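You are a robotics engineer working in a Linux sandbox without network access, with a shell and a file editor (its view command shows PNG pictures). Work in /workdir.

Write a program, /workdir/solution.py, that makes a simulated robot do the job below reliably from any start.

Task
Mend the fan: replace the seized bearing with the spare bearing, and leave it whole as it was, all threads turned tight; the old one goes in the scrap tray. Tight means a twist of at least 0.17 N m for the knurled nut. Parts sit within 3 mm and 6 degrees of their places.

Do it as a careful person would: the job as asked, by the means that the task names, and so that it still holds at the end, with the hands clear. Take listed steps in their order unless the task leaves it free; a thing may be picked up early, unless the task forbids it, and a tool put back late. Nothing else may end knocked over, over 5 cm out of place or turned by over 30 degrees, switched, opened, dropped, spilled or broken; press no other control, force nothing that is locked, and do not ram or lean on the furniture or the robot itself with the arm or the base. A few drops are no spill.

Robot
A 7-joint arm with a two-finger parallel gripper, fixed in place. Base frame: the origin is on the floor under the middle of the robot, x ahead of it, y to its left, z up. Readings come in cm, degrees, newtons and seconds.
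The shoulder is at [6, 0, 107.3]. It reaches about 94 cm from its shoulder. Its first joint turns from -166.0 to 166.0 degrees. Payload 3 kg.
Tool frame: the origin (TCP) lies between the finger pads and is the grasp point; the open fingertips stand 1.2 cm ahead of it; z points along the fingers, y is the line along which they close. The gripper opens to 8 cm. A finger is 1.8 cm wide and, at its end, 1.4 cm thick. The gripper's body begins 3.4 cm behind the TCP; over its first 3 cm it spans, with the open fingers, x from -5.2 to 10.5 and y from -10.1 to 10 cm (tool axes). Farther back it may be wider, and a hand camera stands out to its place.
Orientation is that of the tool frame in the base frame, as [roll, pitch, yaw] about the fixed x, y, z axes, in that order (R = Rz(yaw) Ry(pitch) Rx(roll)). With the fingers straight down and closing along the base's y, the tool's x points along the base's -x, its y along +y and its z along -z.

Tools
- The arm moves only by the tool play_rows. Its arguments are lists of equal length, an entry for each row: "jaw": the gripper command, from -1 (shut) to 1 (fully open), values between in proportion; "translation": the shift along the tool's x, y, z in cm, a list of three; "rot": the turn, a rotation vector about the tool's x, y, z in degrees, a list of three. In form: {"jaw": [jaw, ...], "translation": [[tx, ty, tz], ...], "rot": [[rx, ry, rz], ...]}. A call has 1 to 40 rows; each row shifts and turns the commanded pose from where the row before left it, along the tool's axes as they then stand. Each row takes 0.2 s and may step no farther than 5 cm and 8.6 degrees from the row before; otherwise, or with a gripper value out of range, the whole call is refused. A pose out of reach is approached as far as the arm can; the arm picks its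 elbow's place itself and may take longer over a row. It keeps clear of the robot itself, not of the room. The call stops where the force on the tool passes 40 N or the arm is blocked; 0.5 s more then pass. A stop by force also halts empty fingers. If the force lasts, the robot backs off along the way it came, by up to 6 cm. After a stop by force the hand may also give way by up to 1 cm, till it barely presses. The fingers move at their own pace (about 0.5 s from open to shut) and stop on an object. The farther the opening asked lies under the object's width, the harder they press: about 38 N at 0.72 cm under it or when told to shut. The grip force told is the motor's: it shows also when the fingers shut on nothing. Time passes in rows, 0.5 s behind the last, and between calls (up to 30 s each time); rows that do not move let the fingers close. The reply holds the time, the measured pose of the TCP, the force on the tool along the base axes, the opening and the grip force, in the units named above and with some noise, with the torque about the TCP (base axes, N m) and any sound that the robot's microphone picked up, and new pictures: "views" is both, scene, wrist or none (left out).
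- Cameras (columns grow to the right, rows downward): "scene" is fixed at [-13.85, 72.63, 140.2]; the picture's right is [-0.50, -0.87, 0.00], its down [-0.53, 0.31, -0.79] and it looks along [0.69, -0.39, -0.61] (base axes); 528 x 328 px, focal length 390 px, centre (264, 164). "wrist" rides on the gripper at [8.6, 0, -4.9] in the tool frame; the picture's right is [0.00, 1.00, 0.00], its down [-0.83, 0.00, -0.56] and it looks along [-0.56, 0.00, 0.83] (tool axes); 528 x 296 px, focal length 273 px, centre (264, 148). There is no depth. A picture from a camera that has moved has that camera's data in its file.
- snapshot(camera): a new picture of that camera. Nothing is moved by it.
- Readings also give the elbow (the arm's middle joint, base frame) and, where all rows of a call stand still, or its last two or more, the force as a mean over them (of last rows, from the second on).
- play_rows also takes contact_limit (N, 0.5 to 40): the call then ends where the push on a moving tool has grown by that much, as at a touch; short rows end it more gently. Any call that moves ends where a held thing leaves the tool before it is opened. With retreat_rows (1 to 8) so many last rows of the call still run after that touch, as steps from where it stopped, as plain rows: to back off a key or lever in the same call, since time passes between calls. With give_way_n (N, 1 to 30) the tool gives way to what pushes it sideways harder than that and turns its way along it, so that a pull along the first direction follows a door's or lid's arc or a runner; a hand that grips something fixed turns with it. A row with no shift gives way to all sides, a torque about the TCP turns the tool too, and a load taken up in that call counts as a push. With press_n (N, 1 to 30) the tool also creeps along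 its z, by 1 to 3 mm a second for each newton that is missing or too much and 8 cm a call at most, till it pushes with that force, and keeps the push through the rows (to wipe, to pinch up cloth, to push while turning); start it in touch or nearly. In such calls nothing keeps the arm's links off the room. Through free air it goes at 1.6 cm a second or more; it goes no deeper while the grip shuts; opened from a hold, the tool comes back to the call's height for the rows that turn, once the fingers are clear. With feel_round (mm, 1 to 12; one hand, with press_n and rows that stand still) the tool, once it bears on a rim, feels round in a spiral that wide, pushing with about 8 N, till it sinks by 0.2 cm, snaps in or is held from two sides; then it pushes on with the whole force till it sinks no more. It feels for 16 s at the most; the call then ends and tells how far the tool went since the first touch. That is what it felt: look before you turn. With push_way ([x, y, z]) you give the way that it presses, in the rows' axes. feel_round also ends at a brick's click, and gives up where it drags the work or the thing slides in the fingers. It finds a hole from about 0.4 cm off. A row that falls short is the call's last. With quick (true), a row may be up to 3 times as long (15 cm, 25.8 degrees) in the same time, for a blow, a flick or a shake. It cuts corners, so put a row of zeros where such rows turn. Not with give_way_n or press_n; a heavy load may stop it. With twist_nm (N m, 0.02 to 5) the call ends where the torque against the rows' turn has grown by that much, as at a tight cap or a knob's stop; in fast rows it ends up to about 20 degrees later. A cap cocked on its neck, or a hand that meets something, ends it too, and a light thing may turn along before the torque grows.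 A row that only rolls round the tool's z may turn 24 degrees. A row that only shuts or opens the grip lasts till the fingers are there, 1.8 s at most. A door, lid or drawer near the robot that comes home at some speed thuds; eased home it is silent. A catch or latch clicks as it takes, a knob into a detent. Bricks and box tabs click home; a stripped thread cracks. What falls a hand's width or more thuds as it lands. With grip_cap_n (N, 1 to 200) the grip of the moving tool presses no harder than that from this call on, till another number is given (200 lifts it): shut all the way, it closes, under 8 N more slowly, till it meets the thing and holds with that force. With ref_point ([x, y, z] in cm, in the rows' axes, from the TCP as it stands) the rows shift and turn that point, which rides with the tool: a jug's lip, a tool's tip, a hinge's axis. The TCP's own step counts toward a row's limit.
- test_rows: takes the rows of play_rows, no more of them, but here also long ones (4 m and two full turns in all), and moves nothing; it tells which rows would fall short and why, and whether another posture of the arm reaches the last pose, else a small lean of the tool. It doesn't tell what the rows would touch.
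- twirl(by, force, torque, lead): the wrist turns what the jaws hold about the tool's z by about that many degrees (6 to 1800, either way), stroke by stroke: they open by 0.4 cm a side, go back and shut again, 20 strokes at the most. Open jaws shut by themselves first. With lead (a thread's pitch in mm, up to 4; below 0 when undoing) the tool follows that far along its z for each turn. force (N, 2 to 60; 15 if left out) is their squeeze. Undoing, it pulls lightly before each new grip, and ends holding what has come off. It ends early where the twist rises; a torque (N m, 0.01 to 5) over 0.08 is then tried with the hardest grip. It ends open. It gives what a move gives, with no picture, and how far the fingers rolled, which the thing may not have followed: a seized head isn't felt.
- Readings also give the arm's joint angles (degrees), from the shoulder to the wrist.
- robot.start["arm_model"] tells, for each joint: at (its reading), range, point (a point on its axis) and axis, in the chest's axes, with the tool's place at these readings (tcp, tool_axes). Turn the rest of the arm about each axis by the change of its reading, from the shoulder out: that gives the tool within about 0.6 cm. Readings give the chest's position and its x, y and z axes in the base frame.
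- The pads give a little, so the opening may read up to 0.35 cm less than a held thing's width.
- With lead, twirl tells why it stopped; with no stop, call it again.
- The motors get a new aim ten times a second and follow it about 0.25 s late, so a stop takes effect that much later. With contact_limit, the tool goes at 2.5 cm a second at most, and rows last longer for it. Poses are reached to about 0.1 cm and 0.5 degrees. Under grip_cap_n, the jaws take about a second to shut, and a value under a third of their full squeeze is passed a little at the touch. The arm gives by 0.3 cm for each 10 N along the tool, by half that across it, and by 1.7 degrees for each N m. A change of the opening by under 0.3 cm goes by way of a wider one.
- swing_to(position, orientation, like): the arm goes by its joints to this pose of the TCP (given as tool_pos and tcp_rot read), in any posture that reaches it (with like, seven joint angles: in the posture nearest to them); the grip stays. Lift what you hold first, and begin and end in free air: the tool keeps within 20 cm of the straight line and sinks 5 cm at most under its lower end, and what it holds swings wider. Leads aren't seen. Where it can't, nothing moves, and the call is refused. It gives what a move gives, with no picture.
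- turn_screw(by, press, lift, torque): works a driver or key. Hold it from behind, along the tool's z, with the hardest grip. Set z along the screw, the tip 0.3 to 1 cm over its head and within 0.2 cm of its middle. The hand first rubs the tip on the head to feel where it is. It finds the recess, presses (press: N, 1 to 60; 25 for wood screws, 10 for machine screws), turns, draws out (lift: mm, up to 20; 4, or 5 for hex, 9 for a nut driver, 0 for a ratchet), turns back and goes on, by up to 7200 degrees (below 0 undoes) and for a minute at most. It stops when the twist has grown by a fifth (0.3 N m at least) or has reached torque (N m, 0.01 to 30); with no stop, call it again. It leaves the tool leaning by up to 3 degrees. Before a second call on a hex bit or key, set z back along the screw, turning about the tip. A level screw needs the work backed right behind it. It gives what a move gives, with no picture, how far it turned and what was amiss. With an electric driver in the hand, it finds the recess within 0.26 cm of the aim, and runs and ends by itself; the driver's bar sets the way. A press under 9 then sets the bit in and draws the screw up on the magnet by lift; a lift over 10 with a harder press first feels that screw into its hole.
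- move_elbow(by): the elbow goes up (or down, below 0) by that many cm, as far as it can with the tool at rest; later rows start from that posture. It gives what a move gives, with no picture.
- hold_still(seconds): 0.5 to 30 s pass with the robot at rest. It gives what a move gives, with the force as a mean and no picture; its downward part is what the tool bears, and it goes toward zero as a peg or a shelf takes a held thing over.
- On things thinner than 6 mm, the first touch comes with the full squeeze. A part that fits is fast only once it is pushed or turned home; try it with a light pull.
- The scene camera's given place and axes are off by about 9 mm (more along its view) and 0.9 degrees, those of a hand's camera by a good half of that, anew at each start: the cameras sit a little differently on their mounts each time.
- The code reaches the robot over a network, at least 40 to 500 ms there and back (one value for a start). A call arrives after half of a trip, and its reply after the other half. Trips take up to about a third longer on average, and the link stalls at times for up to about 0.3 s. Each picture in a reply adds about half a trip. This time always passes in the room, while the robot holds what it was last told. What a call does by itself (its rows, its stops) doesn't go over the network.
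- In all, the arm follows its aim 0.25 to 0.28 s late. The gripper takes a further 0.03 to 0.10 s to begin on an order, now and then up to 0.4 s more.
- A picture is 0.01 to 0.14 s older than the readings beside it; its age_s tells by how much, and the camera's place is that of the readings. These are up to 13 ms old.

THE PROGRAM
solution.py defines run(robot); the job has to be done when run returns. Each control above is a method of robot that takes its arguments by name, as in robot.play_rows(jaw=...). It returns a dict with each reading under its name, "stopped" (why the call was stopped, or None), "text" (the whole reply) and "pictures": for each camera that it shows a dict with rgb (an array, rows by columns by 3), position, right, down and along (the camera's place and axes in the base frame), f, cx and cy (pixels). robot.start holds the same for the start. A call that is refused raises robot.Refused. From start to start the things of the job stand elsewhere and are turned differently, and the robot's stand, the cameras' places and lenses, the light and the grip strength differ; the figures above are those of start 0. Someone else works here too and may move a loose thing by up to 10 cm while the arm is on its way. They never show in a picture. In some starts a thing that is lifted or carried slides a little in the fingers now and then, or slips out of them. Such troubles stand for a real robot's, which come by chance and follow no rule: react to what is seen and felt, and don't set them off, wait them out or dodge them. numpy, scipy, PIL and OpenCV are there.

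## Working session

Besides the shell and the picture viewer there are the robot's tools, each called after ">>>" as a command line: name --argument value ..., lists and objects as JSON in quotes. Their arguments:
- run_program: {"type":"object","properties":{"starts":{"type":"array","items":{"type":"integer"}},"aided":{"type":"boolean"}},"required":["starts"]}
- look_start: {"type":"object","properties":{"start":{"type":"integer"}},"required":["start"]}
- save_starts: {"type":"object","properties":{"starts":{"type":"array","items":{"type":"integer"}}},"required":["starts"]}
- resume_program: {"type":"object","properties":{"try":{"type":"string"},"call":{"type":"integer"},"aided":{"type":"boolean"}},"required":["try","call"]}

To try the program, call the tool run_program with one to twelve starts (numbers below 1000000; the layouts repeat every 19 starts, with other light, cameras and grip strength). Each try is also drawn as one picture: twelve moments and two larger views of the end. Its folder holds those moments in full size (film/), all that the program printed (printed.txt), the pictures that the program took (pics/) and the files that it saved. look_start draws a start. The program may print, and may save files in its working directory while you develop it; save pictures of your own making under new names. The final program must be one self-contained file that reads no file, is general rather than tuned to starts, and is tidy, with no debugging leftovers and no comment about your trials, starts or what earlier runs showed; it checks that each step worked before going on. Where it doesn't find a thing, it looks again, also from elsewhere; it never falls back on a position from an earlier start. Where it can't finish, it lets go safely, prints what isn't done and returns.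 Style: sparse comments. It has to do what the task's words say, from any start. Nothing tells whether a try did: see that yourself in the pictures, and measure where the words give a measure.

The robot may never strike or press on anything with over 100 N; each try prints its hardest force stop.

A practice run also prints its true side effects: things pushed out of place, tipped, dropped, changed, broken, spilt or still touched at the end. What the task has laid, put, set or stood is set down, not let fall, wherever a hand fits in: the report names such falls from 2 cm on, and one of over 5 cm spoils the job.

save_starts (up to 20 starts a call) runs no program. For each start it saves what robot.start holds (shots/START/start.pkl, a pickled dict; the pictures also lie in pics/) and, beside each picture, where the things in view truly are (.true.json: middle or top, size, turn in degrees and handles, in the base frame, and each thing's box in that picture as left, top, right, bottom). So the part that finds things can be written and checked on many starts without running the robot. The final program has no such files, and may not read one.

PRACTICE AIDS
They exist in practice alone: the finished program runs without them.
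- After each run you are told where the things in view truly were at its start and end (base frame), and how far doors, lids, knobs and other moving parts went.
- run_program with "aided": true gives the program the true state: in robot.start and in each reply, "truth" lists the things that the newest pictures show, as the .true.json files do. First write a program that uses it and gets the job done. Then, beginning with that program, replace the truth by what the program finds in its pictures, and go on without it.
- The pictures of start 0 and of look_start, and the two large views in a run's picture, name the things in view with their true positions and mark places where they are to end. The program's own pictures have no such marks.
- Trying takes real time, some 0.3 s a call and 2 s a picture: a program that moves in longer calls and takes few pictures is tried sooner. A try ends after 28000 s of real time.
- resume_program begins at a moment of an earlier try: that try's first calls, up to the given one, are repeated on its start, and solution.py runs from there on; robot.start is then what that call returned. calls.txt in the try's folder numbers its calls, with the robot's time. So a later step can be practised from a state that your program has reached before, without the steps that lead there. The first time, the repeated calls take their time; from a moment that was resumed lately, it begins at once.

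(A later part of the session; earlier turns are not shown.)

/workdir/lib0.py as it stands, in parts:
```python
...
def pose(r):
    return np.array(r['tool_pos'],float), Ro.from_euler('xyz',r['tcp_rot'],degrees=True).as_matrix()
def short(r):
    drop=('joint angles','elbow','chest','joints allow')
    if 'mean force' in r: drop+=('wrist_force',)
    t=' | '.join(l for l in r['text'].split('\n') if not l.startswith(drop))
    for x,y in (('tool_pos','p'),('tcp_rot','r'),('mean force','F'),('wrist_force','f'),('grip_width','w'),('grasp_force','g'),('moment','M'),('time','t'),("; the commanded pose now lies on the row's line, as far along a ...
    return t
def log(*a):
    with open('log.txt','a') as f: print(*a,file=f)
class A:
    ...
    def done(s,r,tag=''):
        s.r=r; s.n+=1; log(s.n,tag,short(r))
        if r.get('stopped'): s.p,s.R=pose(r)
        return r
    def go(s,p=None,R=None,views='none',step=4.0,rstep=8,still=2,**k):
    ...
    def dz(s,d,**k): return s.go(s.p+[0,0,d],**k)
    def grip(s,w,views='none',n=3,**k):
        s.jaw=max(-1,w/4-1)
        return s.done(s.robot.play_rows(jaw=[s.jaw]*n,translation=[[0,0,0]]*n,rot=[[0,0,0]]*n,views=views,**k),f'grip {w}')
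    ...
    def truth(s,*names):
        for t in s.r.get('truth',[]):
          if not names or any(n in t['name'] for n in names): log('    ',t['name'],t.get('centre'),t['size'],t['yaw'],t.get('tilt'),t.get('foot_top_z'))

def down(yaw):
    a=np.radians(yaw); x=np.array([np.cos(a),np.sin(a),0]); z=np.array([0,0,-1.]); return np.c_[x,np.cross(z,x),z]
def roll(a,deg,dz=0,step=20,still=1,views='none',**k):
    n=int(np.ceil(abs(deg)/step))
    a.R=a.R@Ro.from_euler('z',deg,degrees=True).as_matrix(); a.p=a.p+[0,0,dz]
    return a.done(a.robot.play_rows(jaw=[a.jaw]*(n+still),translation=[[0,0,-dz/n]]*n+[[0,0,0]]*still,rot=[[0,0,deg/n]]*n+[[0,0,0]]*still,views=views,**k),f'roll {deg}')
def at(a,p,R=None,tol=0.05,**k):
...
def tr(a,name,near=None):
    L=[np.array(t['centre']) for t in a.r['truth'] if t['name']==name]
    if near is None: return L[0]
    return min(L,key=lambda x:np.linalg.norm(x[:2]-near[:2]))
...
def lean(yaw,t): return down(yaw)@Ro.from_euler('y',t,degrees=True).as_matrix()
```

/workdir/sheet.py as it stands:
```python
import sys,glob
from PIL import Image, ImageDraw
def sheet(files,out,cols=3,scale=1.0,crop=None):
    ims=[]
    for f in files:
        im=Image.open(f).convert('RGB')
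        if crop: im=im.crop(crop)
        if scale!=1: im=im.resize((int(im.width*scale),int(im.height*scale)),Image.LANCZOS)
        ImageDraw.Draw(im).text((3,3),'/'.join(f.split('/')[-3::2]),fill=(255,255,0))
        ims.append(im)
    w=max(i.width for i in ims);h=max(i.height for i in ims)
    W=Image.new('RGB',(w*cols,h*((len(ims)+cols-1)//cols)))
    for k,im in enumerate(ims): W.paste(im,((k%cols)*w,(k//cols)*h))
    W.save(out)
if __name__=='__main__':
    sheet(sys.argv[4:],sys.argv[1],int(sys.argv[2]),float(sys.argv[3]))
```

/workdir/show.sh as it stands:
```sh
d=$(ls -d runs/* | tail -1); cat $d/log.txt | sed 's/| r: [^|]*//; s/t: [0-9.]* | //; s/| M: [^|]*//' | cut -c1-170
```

```bash
cd /workdir; bash show.sh | grep RES; bash show.sh | tail -16
```

```text
RES [0, 0] [ 0.01 -0.09 88.32] [-0.03  0.   86.69] False [0.5, 1.8, 0.6]
RES [0.1, 0] [ 0.06  0.05 88.29] [ 0.15  0.02 87.83] True [-1.9, -0.3, 0.5]
RES [0.2, 0] [ 0.2  -0.03 88.37] [ 0.22  0.03 87.91] True [0.7, -0.2, -1.3]
RES [0.3, 0] [ 0.3  -0.03 88.35] [ 0.32  0.01 87.93] True [0.6, 0.3, 0.0]
RES [-0.1, 0] [-0.1  -0.03 88.31] [-0.07 -0.02 87.7 ] True [0.6, 0.7, -0.1]
RES [-0.2, 0] [-0.2   0.02 88.38] [-0.13  0.07 87.76] True [1.3, -1.1, 0.8]
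RES [-0.3, 0] [-0.26  0.   88.26] [-0.16  0.02 87.79] True [1.6, -1.2, 1.0]
RES [0, 0.15] [-0.09  0.12 88.32] [-0.01  0.08 87.73] True [-2.1, -2.6, 0.5]
RES [0, 0.25] [ 0.03  0.26 88.31] [ 0.03  0.3  87.93] True [0.3, -0.2, 0.2]
RES [0, -0.15] [-0.02 -0.06 88.27] [ 0.02 -0.04 87.74] True [-0.3, 0.0, -0.5]
RES [0, -0.25] [ 0.01 -0.27 88.23] [ 0.05 -0.18 87.82] True [0.2, -0.7, 0.8]
     exhaust fan motor [54.9, 31.7, 80.3] [16.1, 14.0, 12.6] 11.0 0 [74.0, 86.6]
     spare bearing [46.1, 45.2, 74.4] [3.0, 3.0, 0.9] 171.0 0 [74.0, 74.9]
     seized bearing [55.2, 29.9, 87.5] [3.0, 3.0, 0.9] 11.0 2 [87.0, 88.0]
58 go [55.   29.83 82.6 ] p: [54.98, 29.81, 87.77] | f: [0.1, -1.6, 0.0] | w: 2.89 | g: 38.3 | stopped in row 4: TOUCH
59 go [54.98 29.81 87.62] p: [54.98, 29.83, 87.61] | F: [-0.18, -0.02, -0.24] | w: 2.89 | g: 37.8
60 go [54.98 29.81 87.47] p: [54.98, 29.83, 87.45] | F: [0.46, -0.2, -0.11] | w: 2.89 | g: 37.7
61 go [54.98 29.81 87.32] p: [55.01, 29.82, 87.24] | F: [-1.13, 1.27, -0.3] | w: 2.89 | g: 38.4
62 go [54.98 29.81 87.17] p: [55.02, 29.8, 87.07] | F: [-0.43, 0.93, 0.0] | w: 2.89 | g: 37.8
63 go [54.98 29.81 87.02] p: [55.02, 29.83, 86.96] | F: [-0.3, 0.31, -0.35] | w: 2.89 | g: 37.9
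64 go [54.98 29.81 86.87] p: [55.03, 29.82, 86.86] | F: [-0.37, 0.02, -0.1] | w: 2.89 | g: 38.3
65 go [54.98 29.81 86.72] p: [55.04, 29.84, 86.73] | F: [-0.19, -0.06, -0.17] | w: 2.89 | g: 38.0
66 go [54.98 29.81 86.57] p: [55.02, 29.84, 86.48] | F: [-0.08, -0.07, -0.26] | w: 2.89 | g: 38.0
67 go [54.98 29.81 86.42] p: [55.01, 29.82, 86.4] | F: [0.91, 2.12, 0.29] | w: 2.89 | g: 37.8
     exhaust fan motor [54.9, 31.7, 80.3] [16.1, 14.0, 12.6] 11.0 0 [74.0, 86.6]
     spare bearing [46.1, 45.2, 74.4] [3.0, 3.0, 0.9] 171.0 0 [74.0, 74.9]
     seized bearing [55.2, 29.9, 85.5] [3.0, 3.0, 0.9] 11.0 2 [85.0, 86.1]
```

```bash
cd /workdir; cat > exp.py <<'EOF'
def run(robot):
    a=A(robot)
    at(a,[52,32,97],down(300),tol=1)
    at(a,[32.5,60.8,90],down(240),tol=1)
    at(a,[32.5,60.8,78.5],down(240),tol=1)
    a.go([32.5,60.8,75],step=.15,contact_limit=2,views='wrist')
    a.grip(4.5,'wrist');a.truth('bearing')
    a.dz(12)
    R=down(225)
    at(a,[46.1,45.2,88],R,tol=1)
    at(a,[46.1,45.2,76.5],R)
    a.go([46.1,45.2,74],step=.1,contact_limit=2)
    a.dz(.08)
    a.grip(0,'wrist',grip_cap_n=30);a.truth('bearing')
    a.dz(15)
    at(a,[55.2,29.95,90],R,views='wrist');a.truth('bearing','motor')
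    at(a,[55.2,29.95,88.2],R,views='wrist')
    a.go([55.2,29.95,86.5],step=.1,contact_limit=6)
    a.go([55.2,29.95,83.3],step=.3,contact_limit=6);a.truth('bearing')
    a.grip(4.2,'wrist');a.truth('bearing')
    a.dz(10)
    R=lean(300,42)
    c=np.array([55.2,29.95,81.25])
    g=R@[-0.4,0,0.8]
    at(a,c-g+[0,0,9],R,views='wrist');log(a.r['joint angles'])
    at(a,c-g,R,step=.4,contact_limit=2);log(a.r['joint angles'])
    a.grip(0,'wrist',grip_cap_n=60)
    for i in range(6): 
        a.dz(-0.12,still=3);a.truth('spare')
    a.grip(4.2,'wrist')
    a.dz(10,step=1,views='wrist');a.truth('bearing','motor','shield','nut')
EOF
cat lib0.py exp.py > solution.py
```

```text
(no output)
```

>>> resume_program --try "runs/010_start0" --call 289 --aided true

```text
start 0: the program ran to its end; ended at 600 s after 37 calls; force stops 0; side effects: none; picture: runs/012_start0/film.png
truly, at the start (base frame, cm): exhaust fan motor middle [55.0, 31.8, 80.3], turned 10.0 degrees; end shield middle [55.3, 30.0, 81.5], turned 10.0 degrees; spare bearing middle [46.1, 45.2, 74.4], turned 171.0 degrees; knurled nut middle [50.1, 29.1, 81.4], turned 10.0 degrees; fan impeller middle [55.3, 30.0, 86.2], turned 10.0 degrees; tray top [32.5, 60.8, 74.4], turned -45.0 degrees; scrap tray middle [32.5, 60.8, 75.2], turned -45.0 degrees
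truly, at the end (base frame, cm): exhaust fan motor middle [54.9, 31.7, 80.3], turned 11.0 degrees; end shield middle [37.2, 40.4, 75.3], turned 9.0 degrees; spare bearing middle [55.2, 30.0, 81.1], turned -166.0 degrees; knurled nut middle [43.9, 20.1, 74.8], turned -24.0 degrees; knurled nut middle [38.9, 25.0, 74.8], turned -20.0 degrees; fan impeller middle [60.0, 14.0, 75.6], turned 10.0 degrees; seized bearing middle [32.8, 61.4, 74.8], turned -139.0 degrees; tray top [32.5, 60.8, 74.4], turned -45.0 degrees; fan leaflet middle [65.2, 57.4, 87.3], turned -49.0 degrees; scrap tray middle [32.5, 60.8, 75.2], turned -45.0 degrees
```

```bash
cd /workdir; bash show.sh | grep -v 'f: \[.*g: [0-9.]*$';  d=$(ls -d runs/* | tail -1); python3 sheet.py v/a.png 4 0.9 $(ls $d/pics/*.png | tail -10 | head -8)
```

```text
1 go [52. 32. 97.] p: [52.06, 32.11, 97.01] | F: [-0.29, -0.19, 0.1] | w: 2.89 | g: 37.8
2 go [32.5 60.8 90. ] p: [32.47, 60.62, 89.92] | F: [-0.19, 0.45, -0.25] | w: 2.89 | g: 37.4
3 go [32.5 60.8 78.5] p: [32.66, 60.81, 78.54] | F: [-0.01, 0.22, -1.04] | w: 2.89 | g: 38.1
4 go [32.5 60.8 75. ] p: [32.42, 60.77, 76.46] | f: [-0.4, -0.4, 0.2] | w: 2.89 | g: 37.6 | stopped in row 15: TOUCH
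5 grip 4.5 p: [32.41, 60.77, 76.46] | F: [0.12, 0.03, 0.1] | w: 4.5 | g: 0.0
     spare bearing [46.1, 45.2, 74.4] [3.0, 3.0, 0.9] 171.0 0 [74.0, 74.9]
     seized bearing [32.8, 61.4, 74.8] [3.0, 3.0, 0.9] -139.0 0 [74.4, 75.3]
6 go [32.42 60.77 88.46] p: [32.47, 60.86, 88.46] | F: [-0.12, -0.47, 0.89] | w: 4.5 | g: 0.0
7 go [46.1 45.2 88. ] p: [46.2, 45.14, 87.92] | F: [0.19, -0.4, -0.08] | w: 4.5 | g: 0.0
8 go [46.1 45.2 76.5] p: [46.07, 45.0, 76.49] | F: [-0.12, 0.28, -0.43] | w: 4.5 | g: 0.0
10 go [46.1 45.2 74. ] p: [46.14, 45.41, 75.23] | f: [0.4, 0.2, 1.6] | w: 4.5 | g: 0.0 | stopped in row 16: TOUCH
11 go [46.14 45.41 75.31] p: [46.12, 45.42, 75.35] | F: [-0.05, 0.26, -0.08] | w: 4.5 | g: 0.0
12 grip 0 p: [46.13, 45.42, 75.34] | F: [0.01, -0.22, -0.15] | w: 2.95 | g: 27.6
     spare bearing [46.0, 45.3, 74.5] [3.0, 3.0, 0.9] 171.0 1 [74.0, 74.9]
13 go [46.14 45.41 90.31] p: [46.22, 45.34, 90.34] | F: [-0.06, -0.51, 0.64] | w: 2.95 | g: 28.4
14 go [55.2  29.95 90.  ] p: [55.24, 29.9, 90.22] | F: [0.03, -0.71, -0.17] | w: 2.95 | g: 28.2
     exhaust fan motor [54.9, 31.7, 80.3] [16.1, 14.0, 12.6] 11.0 0 [74.0, 86.6]
     spare bearing [55.1, 29.8, 89.2] [3.0, 3.0, 0.9] 171.0 0 [88.7, 89.7]
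16 go [55.2  29.95 88.2 ] p: [55.19, 30.0, 88.29] | F: [0.01, 0.29, -0.37] | w: 2.95 | g: 28.6
21 go [55.2  29.95 86.5 ] p: [55.27, 30.02, 87.74] | f: [2.4, 2.3, 0.5] | w: 2.95 | g: 28.6 | stopped in row 8: TOUCH
22 go [55.2  29.95 83.3 ] p: [55.25, 30.01, 87.7] | f: [0.3, 0.8, 0.1] | w: 2.95 | g: 27.7 | stopped in row 3: TOUCH
     spare bearing [55.1, 29.9, 86.9] [3.0, 3.0, 0.9] 171.0 4 [86.3, 87.4]
23 grip 4.2 p: [55.19, 29.91, 87.72] | F: [0.2, 0.35, -0.26] | w: 4.23 | g: 0.0
     spare bearing [55.2, 30.0, 81.0] [3.0, 3.0, 0.9] -166.0 0 [80.6, 81.5]
24 go [55.25 30.01 97.7 ] p: [55.08, 29.91, 97.85] | F: [-0.73, -0.09, 0.49] | w: 4.23 | g: 0.0
25 go [55.08 30.16 91.11] p: [55.0, 30.08, 91.17] | F: [0.06, -0.12, 0.0] | w: 4.23 | g: 0.2
[105.9, 55.7, -70.5, 117.0, 13.5, 49.8, -87.6]
27 go [55.08 30.16 82.11] p: [55.06, 30.15, 82.27] | F: [0.11, 0.09, -0.43] | w: 4.23 | g: 0.1
[99.8, 61.8, -61.0, 115.2, 17.0, 43.3, -84.2]
29 grip 0 p: [55.09, 30.14, 82.16] | F: [0.18, -0.07, 0.24] | w: 2.83 | g: 37.9 | heard: snap
30 go [55.08 30.16 81.99] p: [55.08, 30.14, 82.16] | F: [1.63, 1.48, 2.45] | w: 2.83 | g: 37.5
     spare bearing [55.2, 30.0, 81.1] [3.0, 3.0, 0.9] -166.0 0 [80.6, 81.5]
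31 go [55.08 30.16 81.87] p: [55.08, 30.14, 82.16] | F: [-0.95, -0.68, 8.52] | w: 2.83 | g: 38.2
     spare bearing [55.2, 30.0, 81.1] [3.0, 3.0, 0.9] -166.0 0 [80.6, 81.5]
32 go [55.08 30.16 81.75] p: [55.08, 30.14, 82.16] | F: [-1.2, -1.28, 11.27] | w: 2.83 | g: 37.9
     spare bearing [55.2, 30.0, 81.1] [3.0, 3.0, 0.9] -166.0 0 [80.6, 81.5]
33 go [55.08 30.16 81.63] p: [55.08, 30.14, 82.16] | F: [0.1, 0.08, 13.63] | w: 2.83 | g: 37.6
     spare bearing [55.2, 30.0, 81.1] [3.0, 3.0, 0.9] -166.0 0 [80.6, 81.5]
34 go [55.08 30.16 81.51] p: [55.08, 30.14, 82.16] | F: [-0.38, -0.28, 16.37] | w: 2.83 | g: 37.9
     spare bearing [55.2, 30.0, 81.1] [3.0, 3.0, 0.9] -166.0 0 [80.6, 81.5]
35 go [55.08 30.16 81.39] p: [55.08, 30.14, 82.15] | F: [-0.76, -1.03, 18.62] | w: 2.83 | g: 37.7
     spare bearing [55.2, 30.0, 81.1] [3.0, 3.0, 0.9] -166.0 0 [80.6, 81.5]
36 grip 4.2 p: [55.08, 30.14, 82.16] | F: [0.23, 0.0, 0.12] | w: 4.16 | g: 0.1
37 go [55.08 30.16 91.39] p: [55.07, 30.03, 91.45] | F: [-0.18, -0.34, 0.03] | w: 4.16 | g: 0.0
     exhaust fan motor [54.9, 31.7, 80.3] [16.1, 14.0, 12.6] 11.0 0 [74.0, 86.6]
     end shield [37.2, 40.4, 75.3] [12.6, 9.0, 2.6] 9.0 0 [74.0, 76.6]
     spare bearing [55.2, 30.0, 81.1] [3.0, 3.0, 0.9] -166.0 0 [80.6, 81.5]
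     knurled nut [43.9, 20.1, 74.8] [2.3, 2.3, 1.7] -24.0 0 [74.0, 75.7]
     knurled nut [38.9, 25.0, 74.8] [2.3, 2.3, 1.7] -20.0 0 [74.0, 75.7]
```

View /workdir/v/a.png

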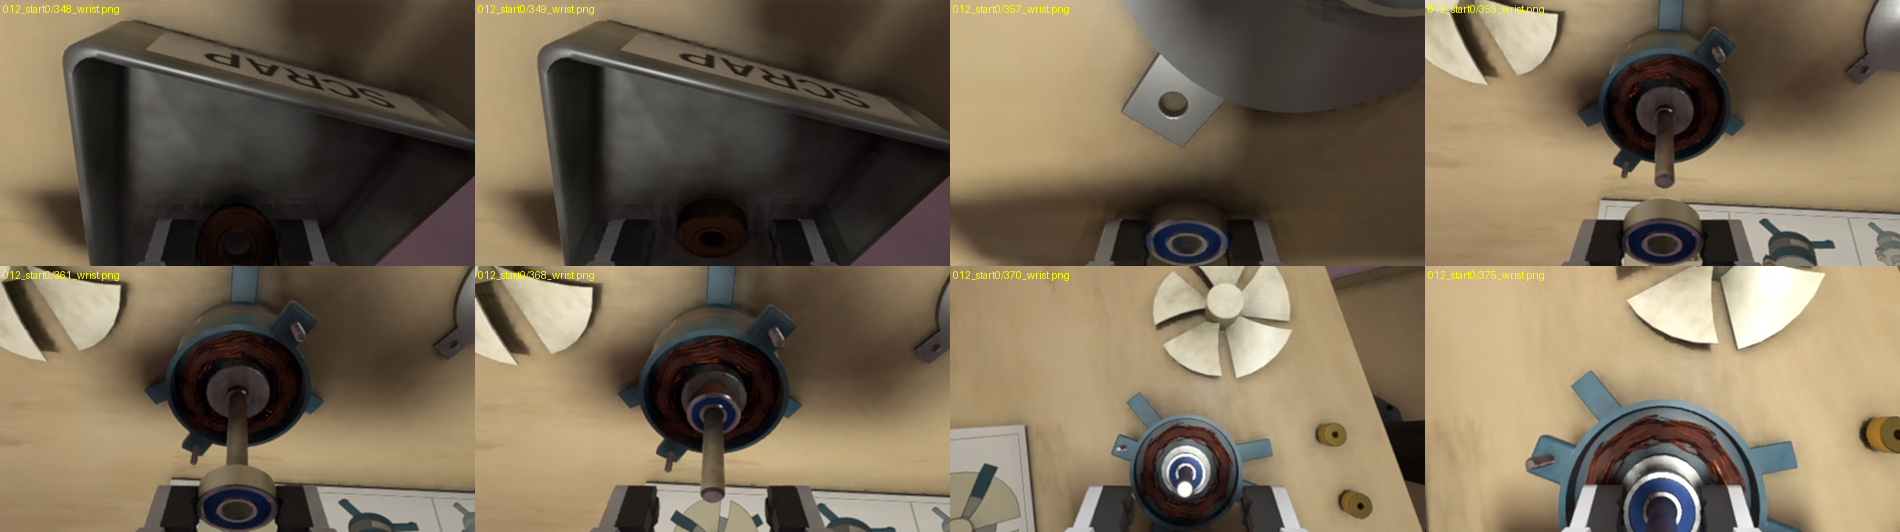

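```bash
cd /workdir; tail -1 runs/012_start0/calls.txt; cat > exp.py <<'EOF'
def run(robot):
    a=A(robot)
    a.grip(5.5)
    at(a,[48,34,95],down(240),tol=1)
    at(a,[37.2,40.4,90],down(189),tol=1)
    at(a,[37.2,40.4,77.1],down(189))
    a.grip(0,grip_cap_n=30);a.truth('shield')
    a.dz(15)
    R=down(191)
    at(a,[55.2,29.95,92],R,views='wrist');a.truth('shield','motor')
    for d,k in (([.2,0],{}),([.3,0],{}),([0,.2],dict(give_way_n=1.5)),([0,.3],dict(give_way_n=1.5)),([0,0],{})):
        at(a,np.r_[np.array([55.2,29.95])+d,90.2],R)
        a.go(a.p-[0,0,4],step=.15,contact_limit=8,**k);a.truth('shield')
        a.p,a.R=pose(a.r)
        if d!=[0,0]: a.go(np.r_[a.p[:2],90.5],step=.5)
    a.go(np.r_[a.p[:2],83],step=.15,contact_limit=5,views='wrist');a.truth('shield')
    for i in range(2): a.dz(-.1,still=3)
    a.grip(5.5);a.truth('shield','motor')
    a.dz(10)
    n=np.array([43.9,20.1,0]);s=np.array([50.0,28.95,0])
    at(a,n+[0,0,90],R,tol=1);a.truth('nut');n=tr(a,'knurled nut',n)*[1,1,0]
    a.grip(3.6)
    at(a,n+[0,0,75.8],R)
    a.grip(0,grip_cap_n=20);a.truth('nut')
    a.dz(14)
    at(a,s+[0,0,88],R,tol=1)
    at(a,s+[0,0,84.3],R,views='wrist');a.truth('nut')
    a.go(s+[0,0,82],step=.1,contact_limit=3,views='wrist');a.truth('nut')
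EOF
cat lib0.py exp.py > solution.py
```

```text
326 600.0 s play_rows
```

>>> resume_program --try "runs/012_start0" --call 326 --aided true

```text
start 0: the program ran to its end; ended at 706 s after 49 calls; force stops 0; side effects: xf nut is still touched; picture: runs/013_start0/film.png
truly, at the start (base frame, cm): exhaust fan motor middle [55.0, 31.8, 80.3], turned 10.0 degrees; end shield middle [55.3, 30.0, 81.5], turned 10.0 degrees; spare bearing middle [46.1, 45.2, 74.4], turned 171.0 degrees; knurled nut middle [50.1, 29.1, 81.4], turned 10.0 degrees; fan impeller middle [55.3, 30.0, 86.2], turned 10.0 degrees; tray top [32.5, 60.8, 74.4], turned -45.0 degrees; scrap tray middle [32.5, 60.8, 75.2], turned -45.0 degrees
truly, at the end (base frame, cm): exhaust fan motor middle [54.8, 31.7, 80.3], turned 11.0 degrees; end shield middle [55.2, 30.0, 81.5], turned 11.0 degrees; knurled nut middle [50.0, 28.9, 82.2], turned -24.0 degrees; knurled nut middle [38.9, 25.0, 74.8], turned -20.0 degrees; fan impeller middle [60.0, 14.0, 75.6], turned 10.0 degrees; seized bearing middle [32.8, 61.4, 74.8], turned -139.0 degrees; tray top [32.5, 60.8, 74.4], turned -45.0 degrees; fan leaflet middle [65.2, 57.4, 87.3], turned -49.0 degrees; scrap tray middle [32.5, 60.8, 75.2], turned -45.0 degrees
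```

```bash
cd /workdir; bash show.sh | grep -v 'f: \[.*g: [0-9.]*$' | grep -v '38.9, 25' | sed 's/\[[0-9.]*, [0-9.]*, [0-9.]*\] \(-\?[0-9.]* [0-9]* \[\)/\1/' | tail -n +5
```

```text
6 grip 0 p: [37.22, 40.4, 77.03] | F: [0.0, 0.04, 0.3] | w: 3.74 | g: 30.0
     end shield [37.2, 40.4, 75.3] 9.0 0 [74.0, 76.6]
7 go [37.2 40.4 92.1] p: [37.45, 40.43, 91.96] | F: [-0.83, -0.15, -0.24] | w: 3.74 | g: 30.5
8 go [55.2  29.95 92.  ] p: [55.33, 30.03, 91.77] | F: [0.6, 0.04, -0.8] | w: 3.74 | g: 30.7
     exhaust fan motor [54.8, 31.7, 80.3] 11.0 0 [74.0, 86.6]
     end shield [55.2, 29.9, 90.2] 11.0 0 [88.9, 91.6]
10 go [55.4  29.95 90.2 ] p: [55.34, 29.88, 90.11] | F: [0.2, -0.06, -1.43] | w: 3.74 | g: 29.7
12 go [55.4  29.95 86.2 ] p: [55.3, 29.88, 86.25] | F: [-3.18, 0.8, 0.1] | w: 3.74 | g: 29.8
     end shield [55.2, 29.9, 84.5] 11.0 2 [83.0, 86.1]
13 go [55.3  29.88 90.5 ] p: [55.43, 29.81, 90.43] | F: [-0.33, -0.12, -0.73] | w: 3.74 | g: 30.5
14 go [55.5  29.95 90.2 ] p: [55.62, 29.92, 90.06] | F: [0.23, -0.04, -1.2] | w: 3.74 | g: 29.9
19 go [55.5  29.95 86.2 ] p: [55.29, 29.93, 86.68] | f: [-3.6, 0.0, -0.2] | w: 3.74 | g: 30.6 | stopped in row 25: TOUCH
     end shield [55.1, 29.9, 85.0] 11.0 7 [82.9, 87.1]
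20 go [55.29 29.93 90.5 ] p: [55.49, 29.99, 90.54] | F: [-0.3, 0.05, -0.98] | w: 3.74 | g: 30.2
21 go [55.2  30.15 90.2 ] p: [55.43, 30.13, 90.22] | F: [0.4, -0.07, -0.87] | w: 3.74 | g: 30.7
24 go [55.2  30.15 86.2 ] p: [55.18, 30.07, 86.14] | F: [0.42, -0.5, -1.19] | w: 3.74 | g: 29.9
     end shield [55.1, 30.0, 84.4] 11.0 6 [82.5, 86.4]
25 go [55.18 30.07 90.5 ] p: [55.11, 30.08, 90.44] | F: [-0.01, 0.06, -0.79] | w: 3.74 | g: 30.2
26 go [55.2  30.25 90.2 ] p: [55.14, 30.29, 90.08] | F: [0.04, 0.08, -1.4] | w: 3.74 | g: 30.4
28 go [55.2  30.25 86.2 ] p: [55.23, 30.07, 86.1] | F: [-0.12, -0.27, -0.82] | w: 3.74 | g: 30.0
     end shield [55.1, 30.0, 84.4] 11.0 7 [82.3, 86.4]
29 go [55.23 30.07 90.5 ] p: [55.25, 30.06, 90.49] | F: [-0.14, -0.03, -0.88] | w: 3.74 | g: 29.8
30 go [55.2  29.95 90.2 ] p: [55.17, 29.96, 90.24] | F: [-0.5, -0.01, -1.02] | w: 3.74 | g: 30.4
31 go [55.2  29.95 86.2 ] p: [55.28, 29.99, 86.2] | F: [0.23, 0.48, -0.82] | w: 3.74 | g: 30.2
     end shield [55.1, 30.0, 84.5] 11.0 7 [82.5, 86.5]
32 go [55.28 29.99 83.  ] p: [55.23, 30.01, 83.23] | f: [-0.2, 0.3, 0.3] | w: 3.74 | g: 30.3 | stopped in row 22: TOUCH
     end shield [55.2, 30.0, 81.5] 11.0 0 [80.2, 82.8]
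33 go [55.23 30.01 83.13] p: [55.23, 30.01, 83.22] | F: [-0.52, 0.02, 1.88] | w: 3.74 | g: 30.4
34 go [55.23 30.01 83.03] p: [55.23, 30.01, 83.22] | F: [-0.4, 0.02, 2.53] | w: 3.74 | g: 30.6
35 grip 5.5 p: [55.23, 30.02, 83.19] | F: [-1.25, -0.24, 3.98] | w: 5.53 | g: 0.0
     exhaust fan motor [54.8, 31.7, 80.3] 11.0 0 [74.0, 86.6]
     end shield [55.2, 30.0, 81.5] 11.0 0 [80.2, 82.8]
36 go [55.23 30.01 93.03] p: [55.29, 30.01, 93.12] | F: [-0.2, -0.14, 0.15] | w: 5.53 | g: 0.0
37 go [43.9 20.1 90. ] p: [43.75, 19.97, 89.79] | F: [-0.66, -0.55, 0.11] | w: 5.53 | g: 0.1
     knurled nut [43.9, 20.1, 74.8] -24.0 0 [74.0, 75.7]
39 grip 3.6 p: [43.86, 20.09, 90.08] | F: [0.14, 0.17, 0.09] | w: 3.61 | g: 0.1
40 go [43.9 20.1 75.8] p: [43.84, 20.16, 76.04] | F: [0.35, 0.22, -0.73] | w: 3.61 | g: 0.0
42 grip 0 p: [43.93, 20.1, 75.77] | F: [-0.07, 0.03, 0.09] | w: 2.18 | g: 18.0
     knurled nut [43.9, 20.1, 74.9] -24.0 0 [74.0, 75.7]
43 go [43.9 20.1 89.8] p: [43.97, 20.18, 89.81] | F: [-0.52, -0.21, 0.75] | w: 2.18 | g: 18.0
44 go [50.   28.95 88.  ] p: [50.09, 29.1, 88.03] | F: [0.52, 0.65, -0.36] | w: 2.18 | g: 17.6
45 go [50.   28.95 84.3 ] p: [50.05, 29.04, 84.31] | F: [-0.06, 0.42, -1.38] | w: 2.18 | g: 18.1
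     knurled nut [50.0, 28.9, 83.3] -24.0 0 [82.5, 84.2]
49 go [50.   28.95 82.  ] p: [49.96, 28.9, 83.19] | f: [0.4, 1.3, -0.1] | w: 2.18 | g: 17.9 | stopped in row 14: TOUCH
     knurled nut [50.0, 28.9, 82.2] -24.0 1 [81.4, 83.1]
```

```bash
cd /workdir; tail -1 runs/013_start0/calls.txt; cat > exp.py <<'EOF'
def run(robot):
    a=A(robot)
    roll(a,-45,step=10)
    a.dz(-.05,still=3);a.truth('nut')
    for i in range(32):
        if i: a.grip(0,n=1,grip_cap_n=40)
        r=roll(a,90,dz=-.025,step=10 if i>18 else 23,still=3,twist_nm=.12)
        t=[t for t in r['truth'] if 'nut' in t['name'] and t['centre'][2]>78] 
        log('RES',i,r['tool_pos'],r.get('mean force'),r['moment'],r['stopped'],r.get('heard'),t and (t[0]['centre'],t[0]['yaw'],t[0]['tilt']))
        if r['stopped']: break
        a.grip(3.2,n=1)
        roll(a,-90,step=23,views='wrist' if i in (0,1,3,10) else 'none')
    a.p,a.R=pose(a.r)
    a.grip(3.2,n=1)
    a.go(a.p,down(191+45))
    a.grip(0,n=2,grip_cap_n=200)
    for i in range(30):
        r=roll(a,3,step=3,still=3)
        log('RES',i,r['tcp_rot'],r.get('mean force'),r['moment'],r['stopped'],r.get('heard'),[(t['yaw']) for t in r['truth'] if 'nut' in t['name'] or 'motor' in t['name']],r['grasp_force'],r['grip_width'])
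EOF
cat lib0.py exp.py > solution.py
```

```text
375 705.9 s play_rows
```

>>> resume_program --try "runs/013_start0" --call 375 --aided true

```text
start 0: the program ran to its end; ended at 913 s after 132 calls; force stops 0; side effects: xf nut is still touched; picture: runs/014_start0/film.png
truly, at the start (base frame, cm): exhaust fan motor middle [55.0, 31.8, 80.3], turned 10.0 degrees; end shield middle [55.3, 30.0, 81.5], turned 10.0 degrees; spare bearing middle [46.1, 45.2, 74.4], turned 171.0 degrees; knurled nut middle [50.1, 29.1, 81.4], turned 10.0 degrees; fan impeller middle [55.3, 30.0, 86.2], turned 10.0 degrees; tray top [32.5, 60.8, 74.4], turned -45.0 degrees; scrap tray middle [32.5, 60.8, 75.2], turned -45.0 degrees
truly, at the end (base frame, cm): exhaust fan motor middle [54.7, 31.6, 80.3], turned 10.0 degrees; end shield middle [55.0, 29.8, 81.5], turned 10.0 degrees; knurled nut middle [49.8, 28.9, 81.4], turned -49.0 degrees; knurled nut middle [38.9, 25.0, 74.8], turned -20.0 degrees; fan impeller middle [60.0, 14.0, 75.6], turned 10.0 degrees; seized bearing middle [32.8, 61.4, 74.8], turned -139.0 degrees; tray top [32.5, 60.8, 74.4], turned -45.0 degrees; fan leaflet middle [65.2, 57.4, 87.3], turned -49.0 degrees; scrap tray middle [32.5, 60.8, 75.2], turned -45.0 degrees
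```

```bash
cd /workdir; bash show.sh | grep RES | sed 's/None//g'
```

```text
RES 0 [49.91, 28.98, 82.89] [-2.45, 1.43, -2.98] [0.0, 0.02, -0.03]   ([50.0, 28.9, 81.9], -68.0, 0)
RES 1 [49.97, 28.88, 82.93] [-0.13, -0.1, 0.2] [-0.01, -0.02, -0.01]   ([49.9, 28.9, 81.9], -158.0, 0)
RES 2 [49.95, 28.9, 82.85] [-1.33, -3.02, 0.98] [0.01, -0.03, -0.05]   ([49.9, 28.9, 81.9], 112.0, 0)
RES 3 [49.98, 28.87, 82.83] [3.61, -1.21, 0.11] [-0.13, 0.07, 0.01]   ([49.9, 28.9, 81.9], 22.0, 0)
RES 4 [49.96, 28.88, 82.82] [0.25, -1.03, -0.04] [0.04, 0.01, 0.02]   ([49.9, 28.9, 81.8], -68.0, 0)
RES 5 [49.9, 28.9, 82.72] [-2.77, 0.57, 0.31] [0.01, 0.04, -0.01]   ([49.9, 28.9, 81.8], -158.0, 0)
RES 6 [49.97, 28.84, 82.68] [0.22, -1.08, 0.22] [0.0, -0.01, -0.02]   ([49.9, 28.9, 81.8], 112.0, 0)
RES 7 [49.97, 28.82, 82.72] [-1.16, -0.49, 2.81] [0.01, 0.02, -0.02]   ([49.9, 28.9, 81.8], 22.0, 0)
RES 8 [49.94, 28.87, 82.64] [-2.08, -3.09, 0.26] [0.0, -0.04, -0.02]   ([49.9, 28.9, 81.8], -69.0, 0)
RES 9 [50.0, 28.81, 82.56] [-2.33, -4.08, 0.32] [-0.03, 0.01, -0.02]   ([49.9, 28.9, 81.7], -159.0, 0)
RES 10 [49.96, 28.83, 82.57] [-2.4, -3.34, 3.02] [-0.02, -0.01, 0.0]   ([49.9, 28.9, 81.7], 111.0, 0)
RES 11 [50.03, 28.79, 82.5] [1.14, -4.82, 0.08] [-0.07, 0.03, -0.04]   ([49.9, 28.9, 81.7], 20.0, 0)
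RES 12 [49.94, 28.86, 82.53] [-1.05, -2.74, 2.45] [0.02, 0.01, -0.03]   ([49.9, 28.9, 81.7], -70.0, 0)
RES 13 [49.98, 28.81, 82.41] [0.4, -5.13, 0.09] [-0.01, -0.01, 0.0]   ([49.9, 28.9, 81.7], -160.0, 0)
RES 14 [49.93, 28.82, 82.37] [-2.96, -3.18, -0.18] [-0.01, -0.01, 0.03]   ([49.9, 28.9, 81.6], 110.0, 0)
RES 15 [49.89, 28.85, 82.31] [-2.27, -3.62, 0.09] [0.0, -0.02, 0.01]   ([49.8, 28.9, 81.6], 19.0, 0)
RES 16 [49.92, 28.8, 82.31] [-2.8, -3.0, -0.19] [0.05, 0.03, 0.02]   ([49.8, 28.9, 81.6], -71.0, 0)
RES 17 [49.96, 28.79, 82.26] [-1.57, -4.45, 0.32] [0.11, -0.03, 0.01]   ([49.8, 28.9, 81.6], -161.0, 0)
RES 18 [49.93, 28.76, 82.23] [-3.97, -5.45, 1.05] [0.08, 0.01, -0.02]   ([49.8, 28.9, 81.6], 108.0, 0)
RES 19 [49.9, 28.79, 82.16] [-4.75, -1.87, 0.11] [-0.05, 0.02, -0.01]   ([49.8, 28.8, 81.5], 18.0, 0)
RES 20 [49.97, 28.74, 82.18] [-1.5, -6.87, 0.33] [0.03, 0.04, -0.03]   ([49.8, 28.9, 81.5], -72.0, 0)
RES 21 [49.89, 28.79, 82.2] [-2.96, -3.41, 0.67] [0.0, 0.01, 0.03]   ([49.8, 28.8, 81.5], -162.0, 0)
RES 22 [49.93, 28.77, 82.15] [-1.06, -5.99, -0.1] [0.03, -0.05, -0.02]   ([49.8, 28.9, 81.5], 107.0, 0)
RES 23 [49.97, 28.71, 82.23] [-0.69, -6.97, 0.28] [0.02, -0.08, 0.02]   ([49.8, 28.9, 81.5], 17.0, 0)
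RES 24 [49.99, 28.9, 82.28]  [-0.03, -0.13, -0.01] stopped in row 5: the torque grew by the amount asked; the commanded pose is now the measured one  ([49.8, 28.8
RES 0 [179.9, -0.2, -127.1] [-3.51, 1.22, 0.7] [-0.05, -0.01, 0.05]   [11.0, -22.0, -20.0] 37.7 2.19
RES 1 [179.9, -0.2, -129.8] [-3.4, 0.99, 0.66] [0.07, -0.03, 0.03]   [11.0, -25.0, -20.0] 38.2 2.19
RES 2 [179.8, -0.2, -132.9] [-3.86, 1.11, 0.67] [0.07, 0.16, 0.03]   [11.0, -28.0, -20.0] 37.7 2.15
RES 3 [179.7, -0.3, -136.1] [-3.85, 1.25, 0.53] [-0.09, -0.06, 0.13]   [11.0, -31.0, -20.0] 37.5 2.15
RES 4 [179.8, -0.2, -138.9] [-4.2, 0.89, 0.7] [0.03, 0.11, 0.13]   [11.0, -33.0, -20.0] 37.9 2.15
RES 5 [179.7, -0.3, -141.8] [-4.04, 2.33, 1.09] [0.13, 0.07, 0.15]   [11.0, -36.0, -20.0] 37.9 2.15
RES 6 [179.8, -0.3, -144.9] [-4.34, 1.94, 1.71] [-0.1, -0.16, 0.2]   [11.0, -38.0, -20.0] 38.5 2.14
RES 7 [179.9, -0.3, -147.7] [-4.03, 1.76, 1.5] [-0.22, -0.17, 0.2]   [11.0, -39.0, -20.0] 38.2 2.14
RES 8 [180.0, -0.2, -150.9] [-0.34, 0.26, 1.32] [-0.01, -0.01, 0.06]   [11.0, -39.0, -20.0] 37.7 2.14
RES 9 [-180.0, -0.1, -154.0] [0.31, 1.3, 2.88] [-0.16, -0.11, 0.14]   [11.0, -39.0, -20.0] 38.3 2.14
RES 10 [180.0, -0.1, -157.0] [-0.09, 0.68, 2.97] [0.09, 0.12, 0.04]   [11.0, -39.0, -20.0] 37.9 2.14
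RES 11 [180.0, -0.1, -160.0] [-0.52, 0.08, 3.88] [0.06, 0.1, 0.12]   [11.0, -40.0, -20.0] 38.8 2.15
RES 12 [-180.0, -0.1, -163.0] [0.32, -0.02, 1.63] [-0.01, -0.04, 0.18]   [11.0, -40.0, -20.0] 37.7 2.2
RES 13 [180.0, -0.1, -165.7] [0.19, -0.31, 1.69] [0.07, -0.05, 0.13]   [11.0, -41.0, -20.0] 38.2 2.2
RES 14 [180.0, -0.1, -168.7] [0.2, -0.43, 1.74] [-0.11, 0.09, 0.19]   [11.0, -43.0, -20.0] 38.2 2.21
RES 15 [-179.9, -0.1, -171.7] [0.37, -0.09, 1.42] [0.11, -0.07, 0.2]   [11.0, -44.0, -20.0] 37.7 2.21
RES 16 [-180.0, -0.1, -174.9] [0.37, -0.57, 1.89] [0.07, -0.05, 0.13]   [11.0, -46.0, -20.0] 38.7 2.21
RES 17 [180.0, -0.1, -177.8] [0.05, -1.11, 1.74] [-0.11, 0.03, 0.26]   [11.0, -46.0, -20.0] 37.7 2.21
RES 18 [180.0, -0.1, 179.2] [-0.8, -3.03, 2.06] [0.11, 0.0, 0.1]   [11.0, -46.0, -20.0] 37.8 2.21
RES 19 [-179.9, -0.1, 176.2] [0.84, -3.98, 2.03] [0.04, -0.02, 0.23]   [11.0, -47.0, -20.0] 38.3 2.21
RES 20 [180.0, 0.0, 173.0] [1.18, -1.92, 1.72] [-0.06, 0.0, 0.11]   [11.0, -47.0, -20.0] 38.0 2.21
RES 21 [-179.9, 0.0, 170.2] [0.68, -3.99, 1.84] [0.03, -0.06, 0.06]   [11.0, -47.0, -20.0] 37.8 2.21
RES 22 [-179.8, 0.0, 166.9] [0.22, -4.28, 3.53] [-0.06, 0.09, 0.05]   [11.0, -47.0, -20.0] 38.0 2.2
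RES 23 [-179.8, 0.1, 163.9] [0.26, -4.17, 3.05] [0.15, -0.07, 0.12]   [11.0, -47.0, -20.0] 37.7 2.2
RES 24 [-179.8, 0.1, 161.3] [-0.03, -4.77, 3.09] [-0.06, -0.02, 0.09]   [11.0, -47.0, -20.0] 38.5 2.17
RES 25 [-179.9, 0.1, 158.3] [-0.06, -4.54, 1.28] [0.09, -0.09, 0.11]   [10.0, -48.0, -20.0] 38.5 2.16
RES 26 [180.0, 0.1, 155.3] [-1.2, -4.58, 3.48] [0.17, 0.0, 0.15]   [10.0, -48.0, -20.0] 37.6 2.17
RES 27 [180.0, 0.2, 152.0] [0.04, -4.87, 3.27] [-0.05, 0.05, 0.04]   [10.0, -48.0, -20.0] 37.7 2.16
RES 28 [-180.0, 0.1, 149.0] [-1.88, -7.31, 3.19] [-0.12, 0.12, 0.1]   [10.0, -48.0, -20.0] 37.9 2.16
RES 29 [-179.9, 0.1, 146.2] [-1.78, -7.36, 3.18] [-0.07, -0.06, 0.12]   [10.0, -49.0, -20.0] 38.3 2.19
```

```bash
cd /workdir; grep -n 'RES 24' runs/014_start0/log.txt | head -1 | cut -c1-300; grep -B4 'RES 24 \[49' runs/014_start0/log.txt | cut -c1-150; cat >> lib0.py <<'EOF'
def torque(a,n=6):
    M=[];F=[]
    for i in range(n):
        r=a.robot.hold_still(seconds=.5);M.append(r['moment']);F.append(r['mean force'])
    a.r=r
    return np.mean(M,0),np.std(M,0)[2],np.mean(F,0)
def yaws(r): return [t['yaw'] for t in r['truth'] if ('nut' in t['name'] and t['centre'][2]>78) or 'motor' in t['name']]
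EOF
cat > exp.py <<'EOF'
def run(robot):
    a=A(robot)
    r=robot.hold_still(seconds=3);log(r['text'])
    a.p[:2]=[49.84,28.86];a.p[2]=82.3
    m,_=pose(a.r)
    a.done(robot.play_rows(jaw=[a.jaw],translation=[list(a.R.T@(a.p-m))],rot=[[0,0,0]]))
    at(a,a.p)
    log('RES free',*torque(a))
    a.grip(0,n=2,grip_cap_n=200)
    for i in range(20):
        r=roll(a,15 if i==0 else 3,step=3,still=1)
        log('RES',i,r['tcp_rot'][2],*torque(a),yaws(a.r),r['grip_width'])
    a.grip(3.2)
    log('RES',yaws(a.r))
    a.go(a.p,down(191+30))
    r=robot.twirl(by=50,force=60,torque=.3,lead=1);log('RES',short(r),yaws(r))
EOF
cat lib0.py exp.py > solution.py; grep -c . runs/014_start0/calls.txt
```

```text
126:RES 24 [49.99, 28.9, 82.28] None [-0.03, -0.13, -0.01] stopped in row 5: the torque grew by the amount asked; the commanded pose is now the measured one None ([49.8, 28.8, 81.4], -19.0, 0)
96 grip 3.2 t: 860.0 | p: [49.97, 28.71, 82.23] | r: [180.0, 0.1, 145.4] | F: [0.15, -0.29, 0.1] | M: [0.01, 0.02, 0.04] | w: 3.21 | g: 0.1
97 roll -90 t: 861.7 | p: [49.99, 28.91, 82.28] | r: [-179.8, 0.0, -123.9] | f: [0.1, -0.6, -0.9] | M: [-0.01, 0.0, 0.0] | w: 3.21 | g: 0.0
98 grip 0 t: 862.7 | p: [49.88, 28.99, 82.28] | r: [180.0, -0.1, -123.9] | F: [-2.24, 1.52, 0.76] | M: [-0.02, 0.01, 0.01] | w: 2.21 | g: 38.1
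99 roll 90 t: 864.4 | p: [49.99, 28.9, 82.28] | r: [-180.0, 0.0, -161.0] | f: [0.5, 0.4, 1.7] | M: [-0.03, -0.13, -0.01] | w: 2.21 | g: 37.3 | stopped
RES 24 [49.99, 28.9, 82.28] None [-0.03, -0.13, -0.01] stopped in row 5: the torque grew by the amount asked; the commanded pose is now the measured o
507
```

>>> resume_program --try "runs/014_start0" --call 472 --aided true

```text
start 0: the program ran to its end; ended at 1056 s after 157 calls; force stops 0; side effects: none; picture: runs/015_start0/film.png
truly, at the start (base frame, cm): exhaust fan motor middle [55.0, 31.8, 80.3], turned 10.0 degrees; end shield middle [55.3, 30.0, 81.5], turned 10.0 degrees; spare bearing middle [46.1, 45.2, 74.4], turned 171.0 degrees; knurled nut middle [50.1, 29.1, 81.4], turned 10.0 degrees; fan impeller middle [55.3, 30.0, 86.2], turned 10.0 degrees; tray top [32.5, 60.8, 74.4], turned -45.0 degrees; scrap tray middle [32.5, 60.8, 75.2], turned -45.0 degrees
truly, at the end (base frame, cm): exhaust fan motor middle [54.6, 31.6, 80.3], turned 11.0 degrees; end shield middle [55.0, 29.8, 81.5], turned 11.0 degrees; knurled nut middle [49.8, 28.8, 81.4], turned -41.0 degrees; knurled nut middle [38.9, 25.0, 74.8], turned -20.0 degrees; fan impeller middle [60.0, 14.0, 75.6], turned 10.0 degrees; seized bearing middle [32.8, 61.4, 74.8], turned -139.0 degrees; tray top [32.5, 60.8, 74.4], turned -45.0 degrees; fan leaflet middle [65.2, 57.4, 87.3], turned -49.0 degrees; scrap tray middle [32.5, 60.8, 75.2], turned -45.0 degrees
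```

```bash
cd /workdir; d=$(ls -d runs/* | tail -1); head -8 $d/log.txt; grep RES $d/log.txt
```

```text
time: 865.7
tool_pos: [50.03, 28.92, 82.26]
tcp_rot: [-180.0, 0.3, -124.3]
wrist_force: [0.6, 0.2, 0.4]
mean force: [-0.04, -0.03, 0.06]
moment: [0.05, 0.0, -0.03]
grip_width: 3.18
grasp_force: 0.0
RES free [ 0.    0.01 -0.  ] 0.02808716591058786 [0.05 0.02 0.  ]
RES 0 -139.3 [-0.04 -0.03  0.  ] 0.034156502553198666 [-2.61 -2.14  0.59] [11.0, 2.0] 2.19
RES 1 -142.3 [-0.    0.02 -0.01] 0.018929694486000914 [-2.67 -2.25  0.4 ] [11.0, -1.0] 2.19
RES 2 -145.2 [0.01 0.   0.01] 0.030230595245361758 [-0.09 -0.08  0.05] [11.0, -4.0] 2.19
RES 3 -147.9 [-0.03  0.03  0.  ] 0.024094720491334935 [ 0.01 -0.01  0.08] [11.0, -6.0] 2.2
RES 4 -151.2 [-0.01 -0.01  0.01] 0.020344259359556173 [-0.03 -0.1   0.17] [11.0, -9.0] 2.2
RES 5 -154.2 [ 0.02  0.05 -0.01] 0.029439202887759492 [-0.07 -0.06  0.03] [11.0, -12.0] 2.2
RES 6 -157.1 [ 0.03 -0.   -0.01] 0.018633899812498248 [-0.04 -0.05  0.12] [11.0, -15.0] 2.2
RES 7 -159.9 [ 0.03  0.02 -0.01] 0.026457513110645904 [ 0.11 -0.14  0.  ] [11.0, -18.0] 2.2
RES 8 -163.0 [-0.01 -0.05  0.  ] 0.03448026810929533 [-0.1  -0.08  0.25] [11.0, -21.0] 2.2
RES 9 -165.9 [-0.04 -0.03  0.03] 0.03214550253664318 [ 0.11 -0.11  3.02] [11.0, -22.0] 2.2
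RES 10 -168.9 [ 0.01 -0.02  0.  ] 0.02160246899469287 [-0.37 -0.13  0.26] [11.0, -24.0] 2.19
RES 11 -172.1 [-0.01  0.01  0.01] 0.05436502143433363 [ 0.37 -0.05  0.23] [11.0, -26.0] 2.19
RES 12 -174.9 [-0. -0. -0.] 0.01950783318453271 [-0.28 -0.02  0.48] [11.0, -28.0] 2.19
RES 13 -178.0 [ 0.   -0.03  0.05] 0.07559026980299044 [ 0.12 -0.1   0.75] [11.0, -30.0] 2.19
RES 14 178.9 [-0.   -0.    0.06] 0.03531603350069515 [-0.04 -0.22  0.74] [11.0, -32.0] 2.16
RES 15 176.4 [0.01 0.01 0.02] 0.024094720491334938 [0.11 0.03 1.04] [11.0, -34.0] 2.16
RES 16 173.1 [-0.05 -0.03  0.09] 0.05756638679723515 [ 0.15 -0.04  1.32] [11.0, -37.0] 2.16
RES 17 170.2 [ 0.02 -0.    0.07] 0.05639641438562877 [ 0.01 -0.07  1.57] [11.0, -39.0] 2.16
RES 18 167.2 [0.   0.01 0.07] 0.06164414002968976 [-0.18  0.01  1.72] [11.0, -39.0] 2.15
RES 19 164.0 [0.   0.01 0.09] 0.04810289896553937 [-0.52  0.21  3.91] [11.0, -40.0] 2.15
RES [11.0, -40.0]
RES t: 1056.1 | p: [49.85, 28.89, 82.31] | r: [180.0, 0.0, -147.6] | F: [-0.08, -0.14, -0.14] | M: [-0.01, 0.0, -0.03] | w: 3.44 | g: 0.1 | fingers rolled: 1.0 | strokes: 2 | stopped: the twist at the wrist rose to the torque asked for [11.0, -41.0]
```

```bash
cd /workdir; cat > exp.py <<'EOF'
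def run(robot):
    a=A(robot)
    P=np.array([49.82,28.86,82.3])
    def ready(y):
        a.grip(3.2,n=1)
        a.p,a.R=pose(a.r)
        at(a,P,down(191+y),tol=.04)
        a.grip(0,n=2,grip_cap_n=200)
    ready(45)
    for step in (2,):
      for T in (.08,.12,.16,.2,.24,.28,.32,.4,.5):
        ready(30)
        y0=a.r['tcp_rot'][2]
        r=roll(a,60,step=step,still=0,twist_nm=T)
        log('RES',step,T,'rolled',round((y0-r['tcp_rot'][2])%360,1),r['stopped'] is not None,r['moment'],r['wrist_force'],yaws(r),r.get('heard'))
    for step in (8,8,8,23,23,23):
        ready(45)
        y0=a.r['tcp_rot'][2]
        r=roll(a,90,step=step,still=0)
        log('RES',step,'rolled',round((y0-r['tcp_rot'][2])%360,1),r['stopped'] is not None,r['moment'],r['wrist_force'],yaws(r),r.get('heard'))
    for T in (.3,.4,.5,.7):
        a.grip(3.2,n=1);a.p,a.R=pose(a.r);at(a,P,down(191))
        a.r=r=robot.twirl(by=40,force=60,torque=T,lead=1);log('RES',T,short(r)[-200:],yaws(r))
EOF
cat lib0.py exp.py > solution.py
```

```text
(no output)
```

>>> resume_program --try "runs/014_start0" --call 472 --aided true

```text
start 0: the program ran to its end; ended at 1069 s after 105 calls; force stops 0; side effects: none; picture: runs/016_start0/film.png
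truly, at the start (base frame, cm): exhaust fan motor middle [55.0, 31.8, 80.3], turned 10.0 degrees; end shield middle [55.3, 30.0, 81.5], turned 10.0 degrees; spare bearing middle [46.1, 45.2, 74.4], turned 171.0 degrees; knurled nut middle [50.1, 29.1, 81.4], turned 10.0 degrees; fan impeller middle [55.3, 30.0, 86.2], turned 10.0 degrees; tray top [32.5, 60.8, 74.4], turned -45.0 degrees; scrap tray middle [32.5, 60.8, 75.2], turned -45.0 degrees
truly, at the end (base frame, cm): exhaust fan motor middle [54.6, 31.6, 80.3], turned 10.0 degrees; end shield middle [54.9, 29.8, 81.5], turned 10.0 degrees; knurled nut middle [49.7, 28.9, 81.4], turned -56.0 degrees; knurled nut middle [38.9, 25.0, 74.8], turned -20.0 degrees; fan impeller middle [60.0, 14.0, 75.6], turned 10.0 degrees; seized bearing middle [32.8, 61.4, 74.8], turned -139.0 degrees; tray top [32.5, 60.8, 74.4], turned -45.0 degrees; fan leaflet middle [65.2, 57.4, 87.3], turned -49.0 degrees; scrap tray middle [32.5, 60.8, 75.2], turned -45.0 degrees
```

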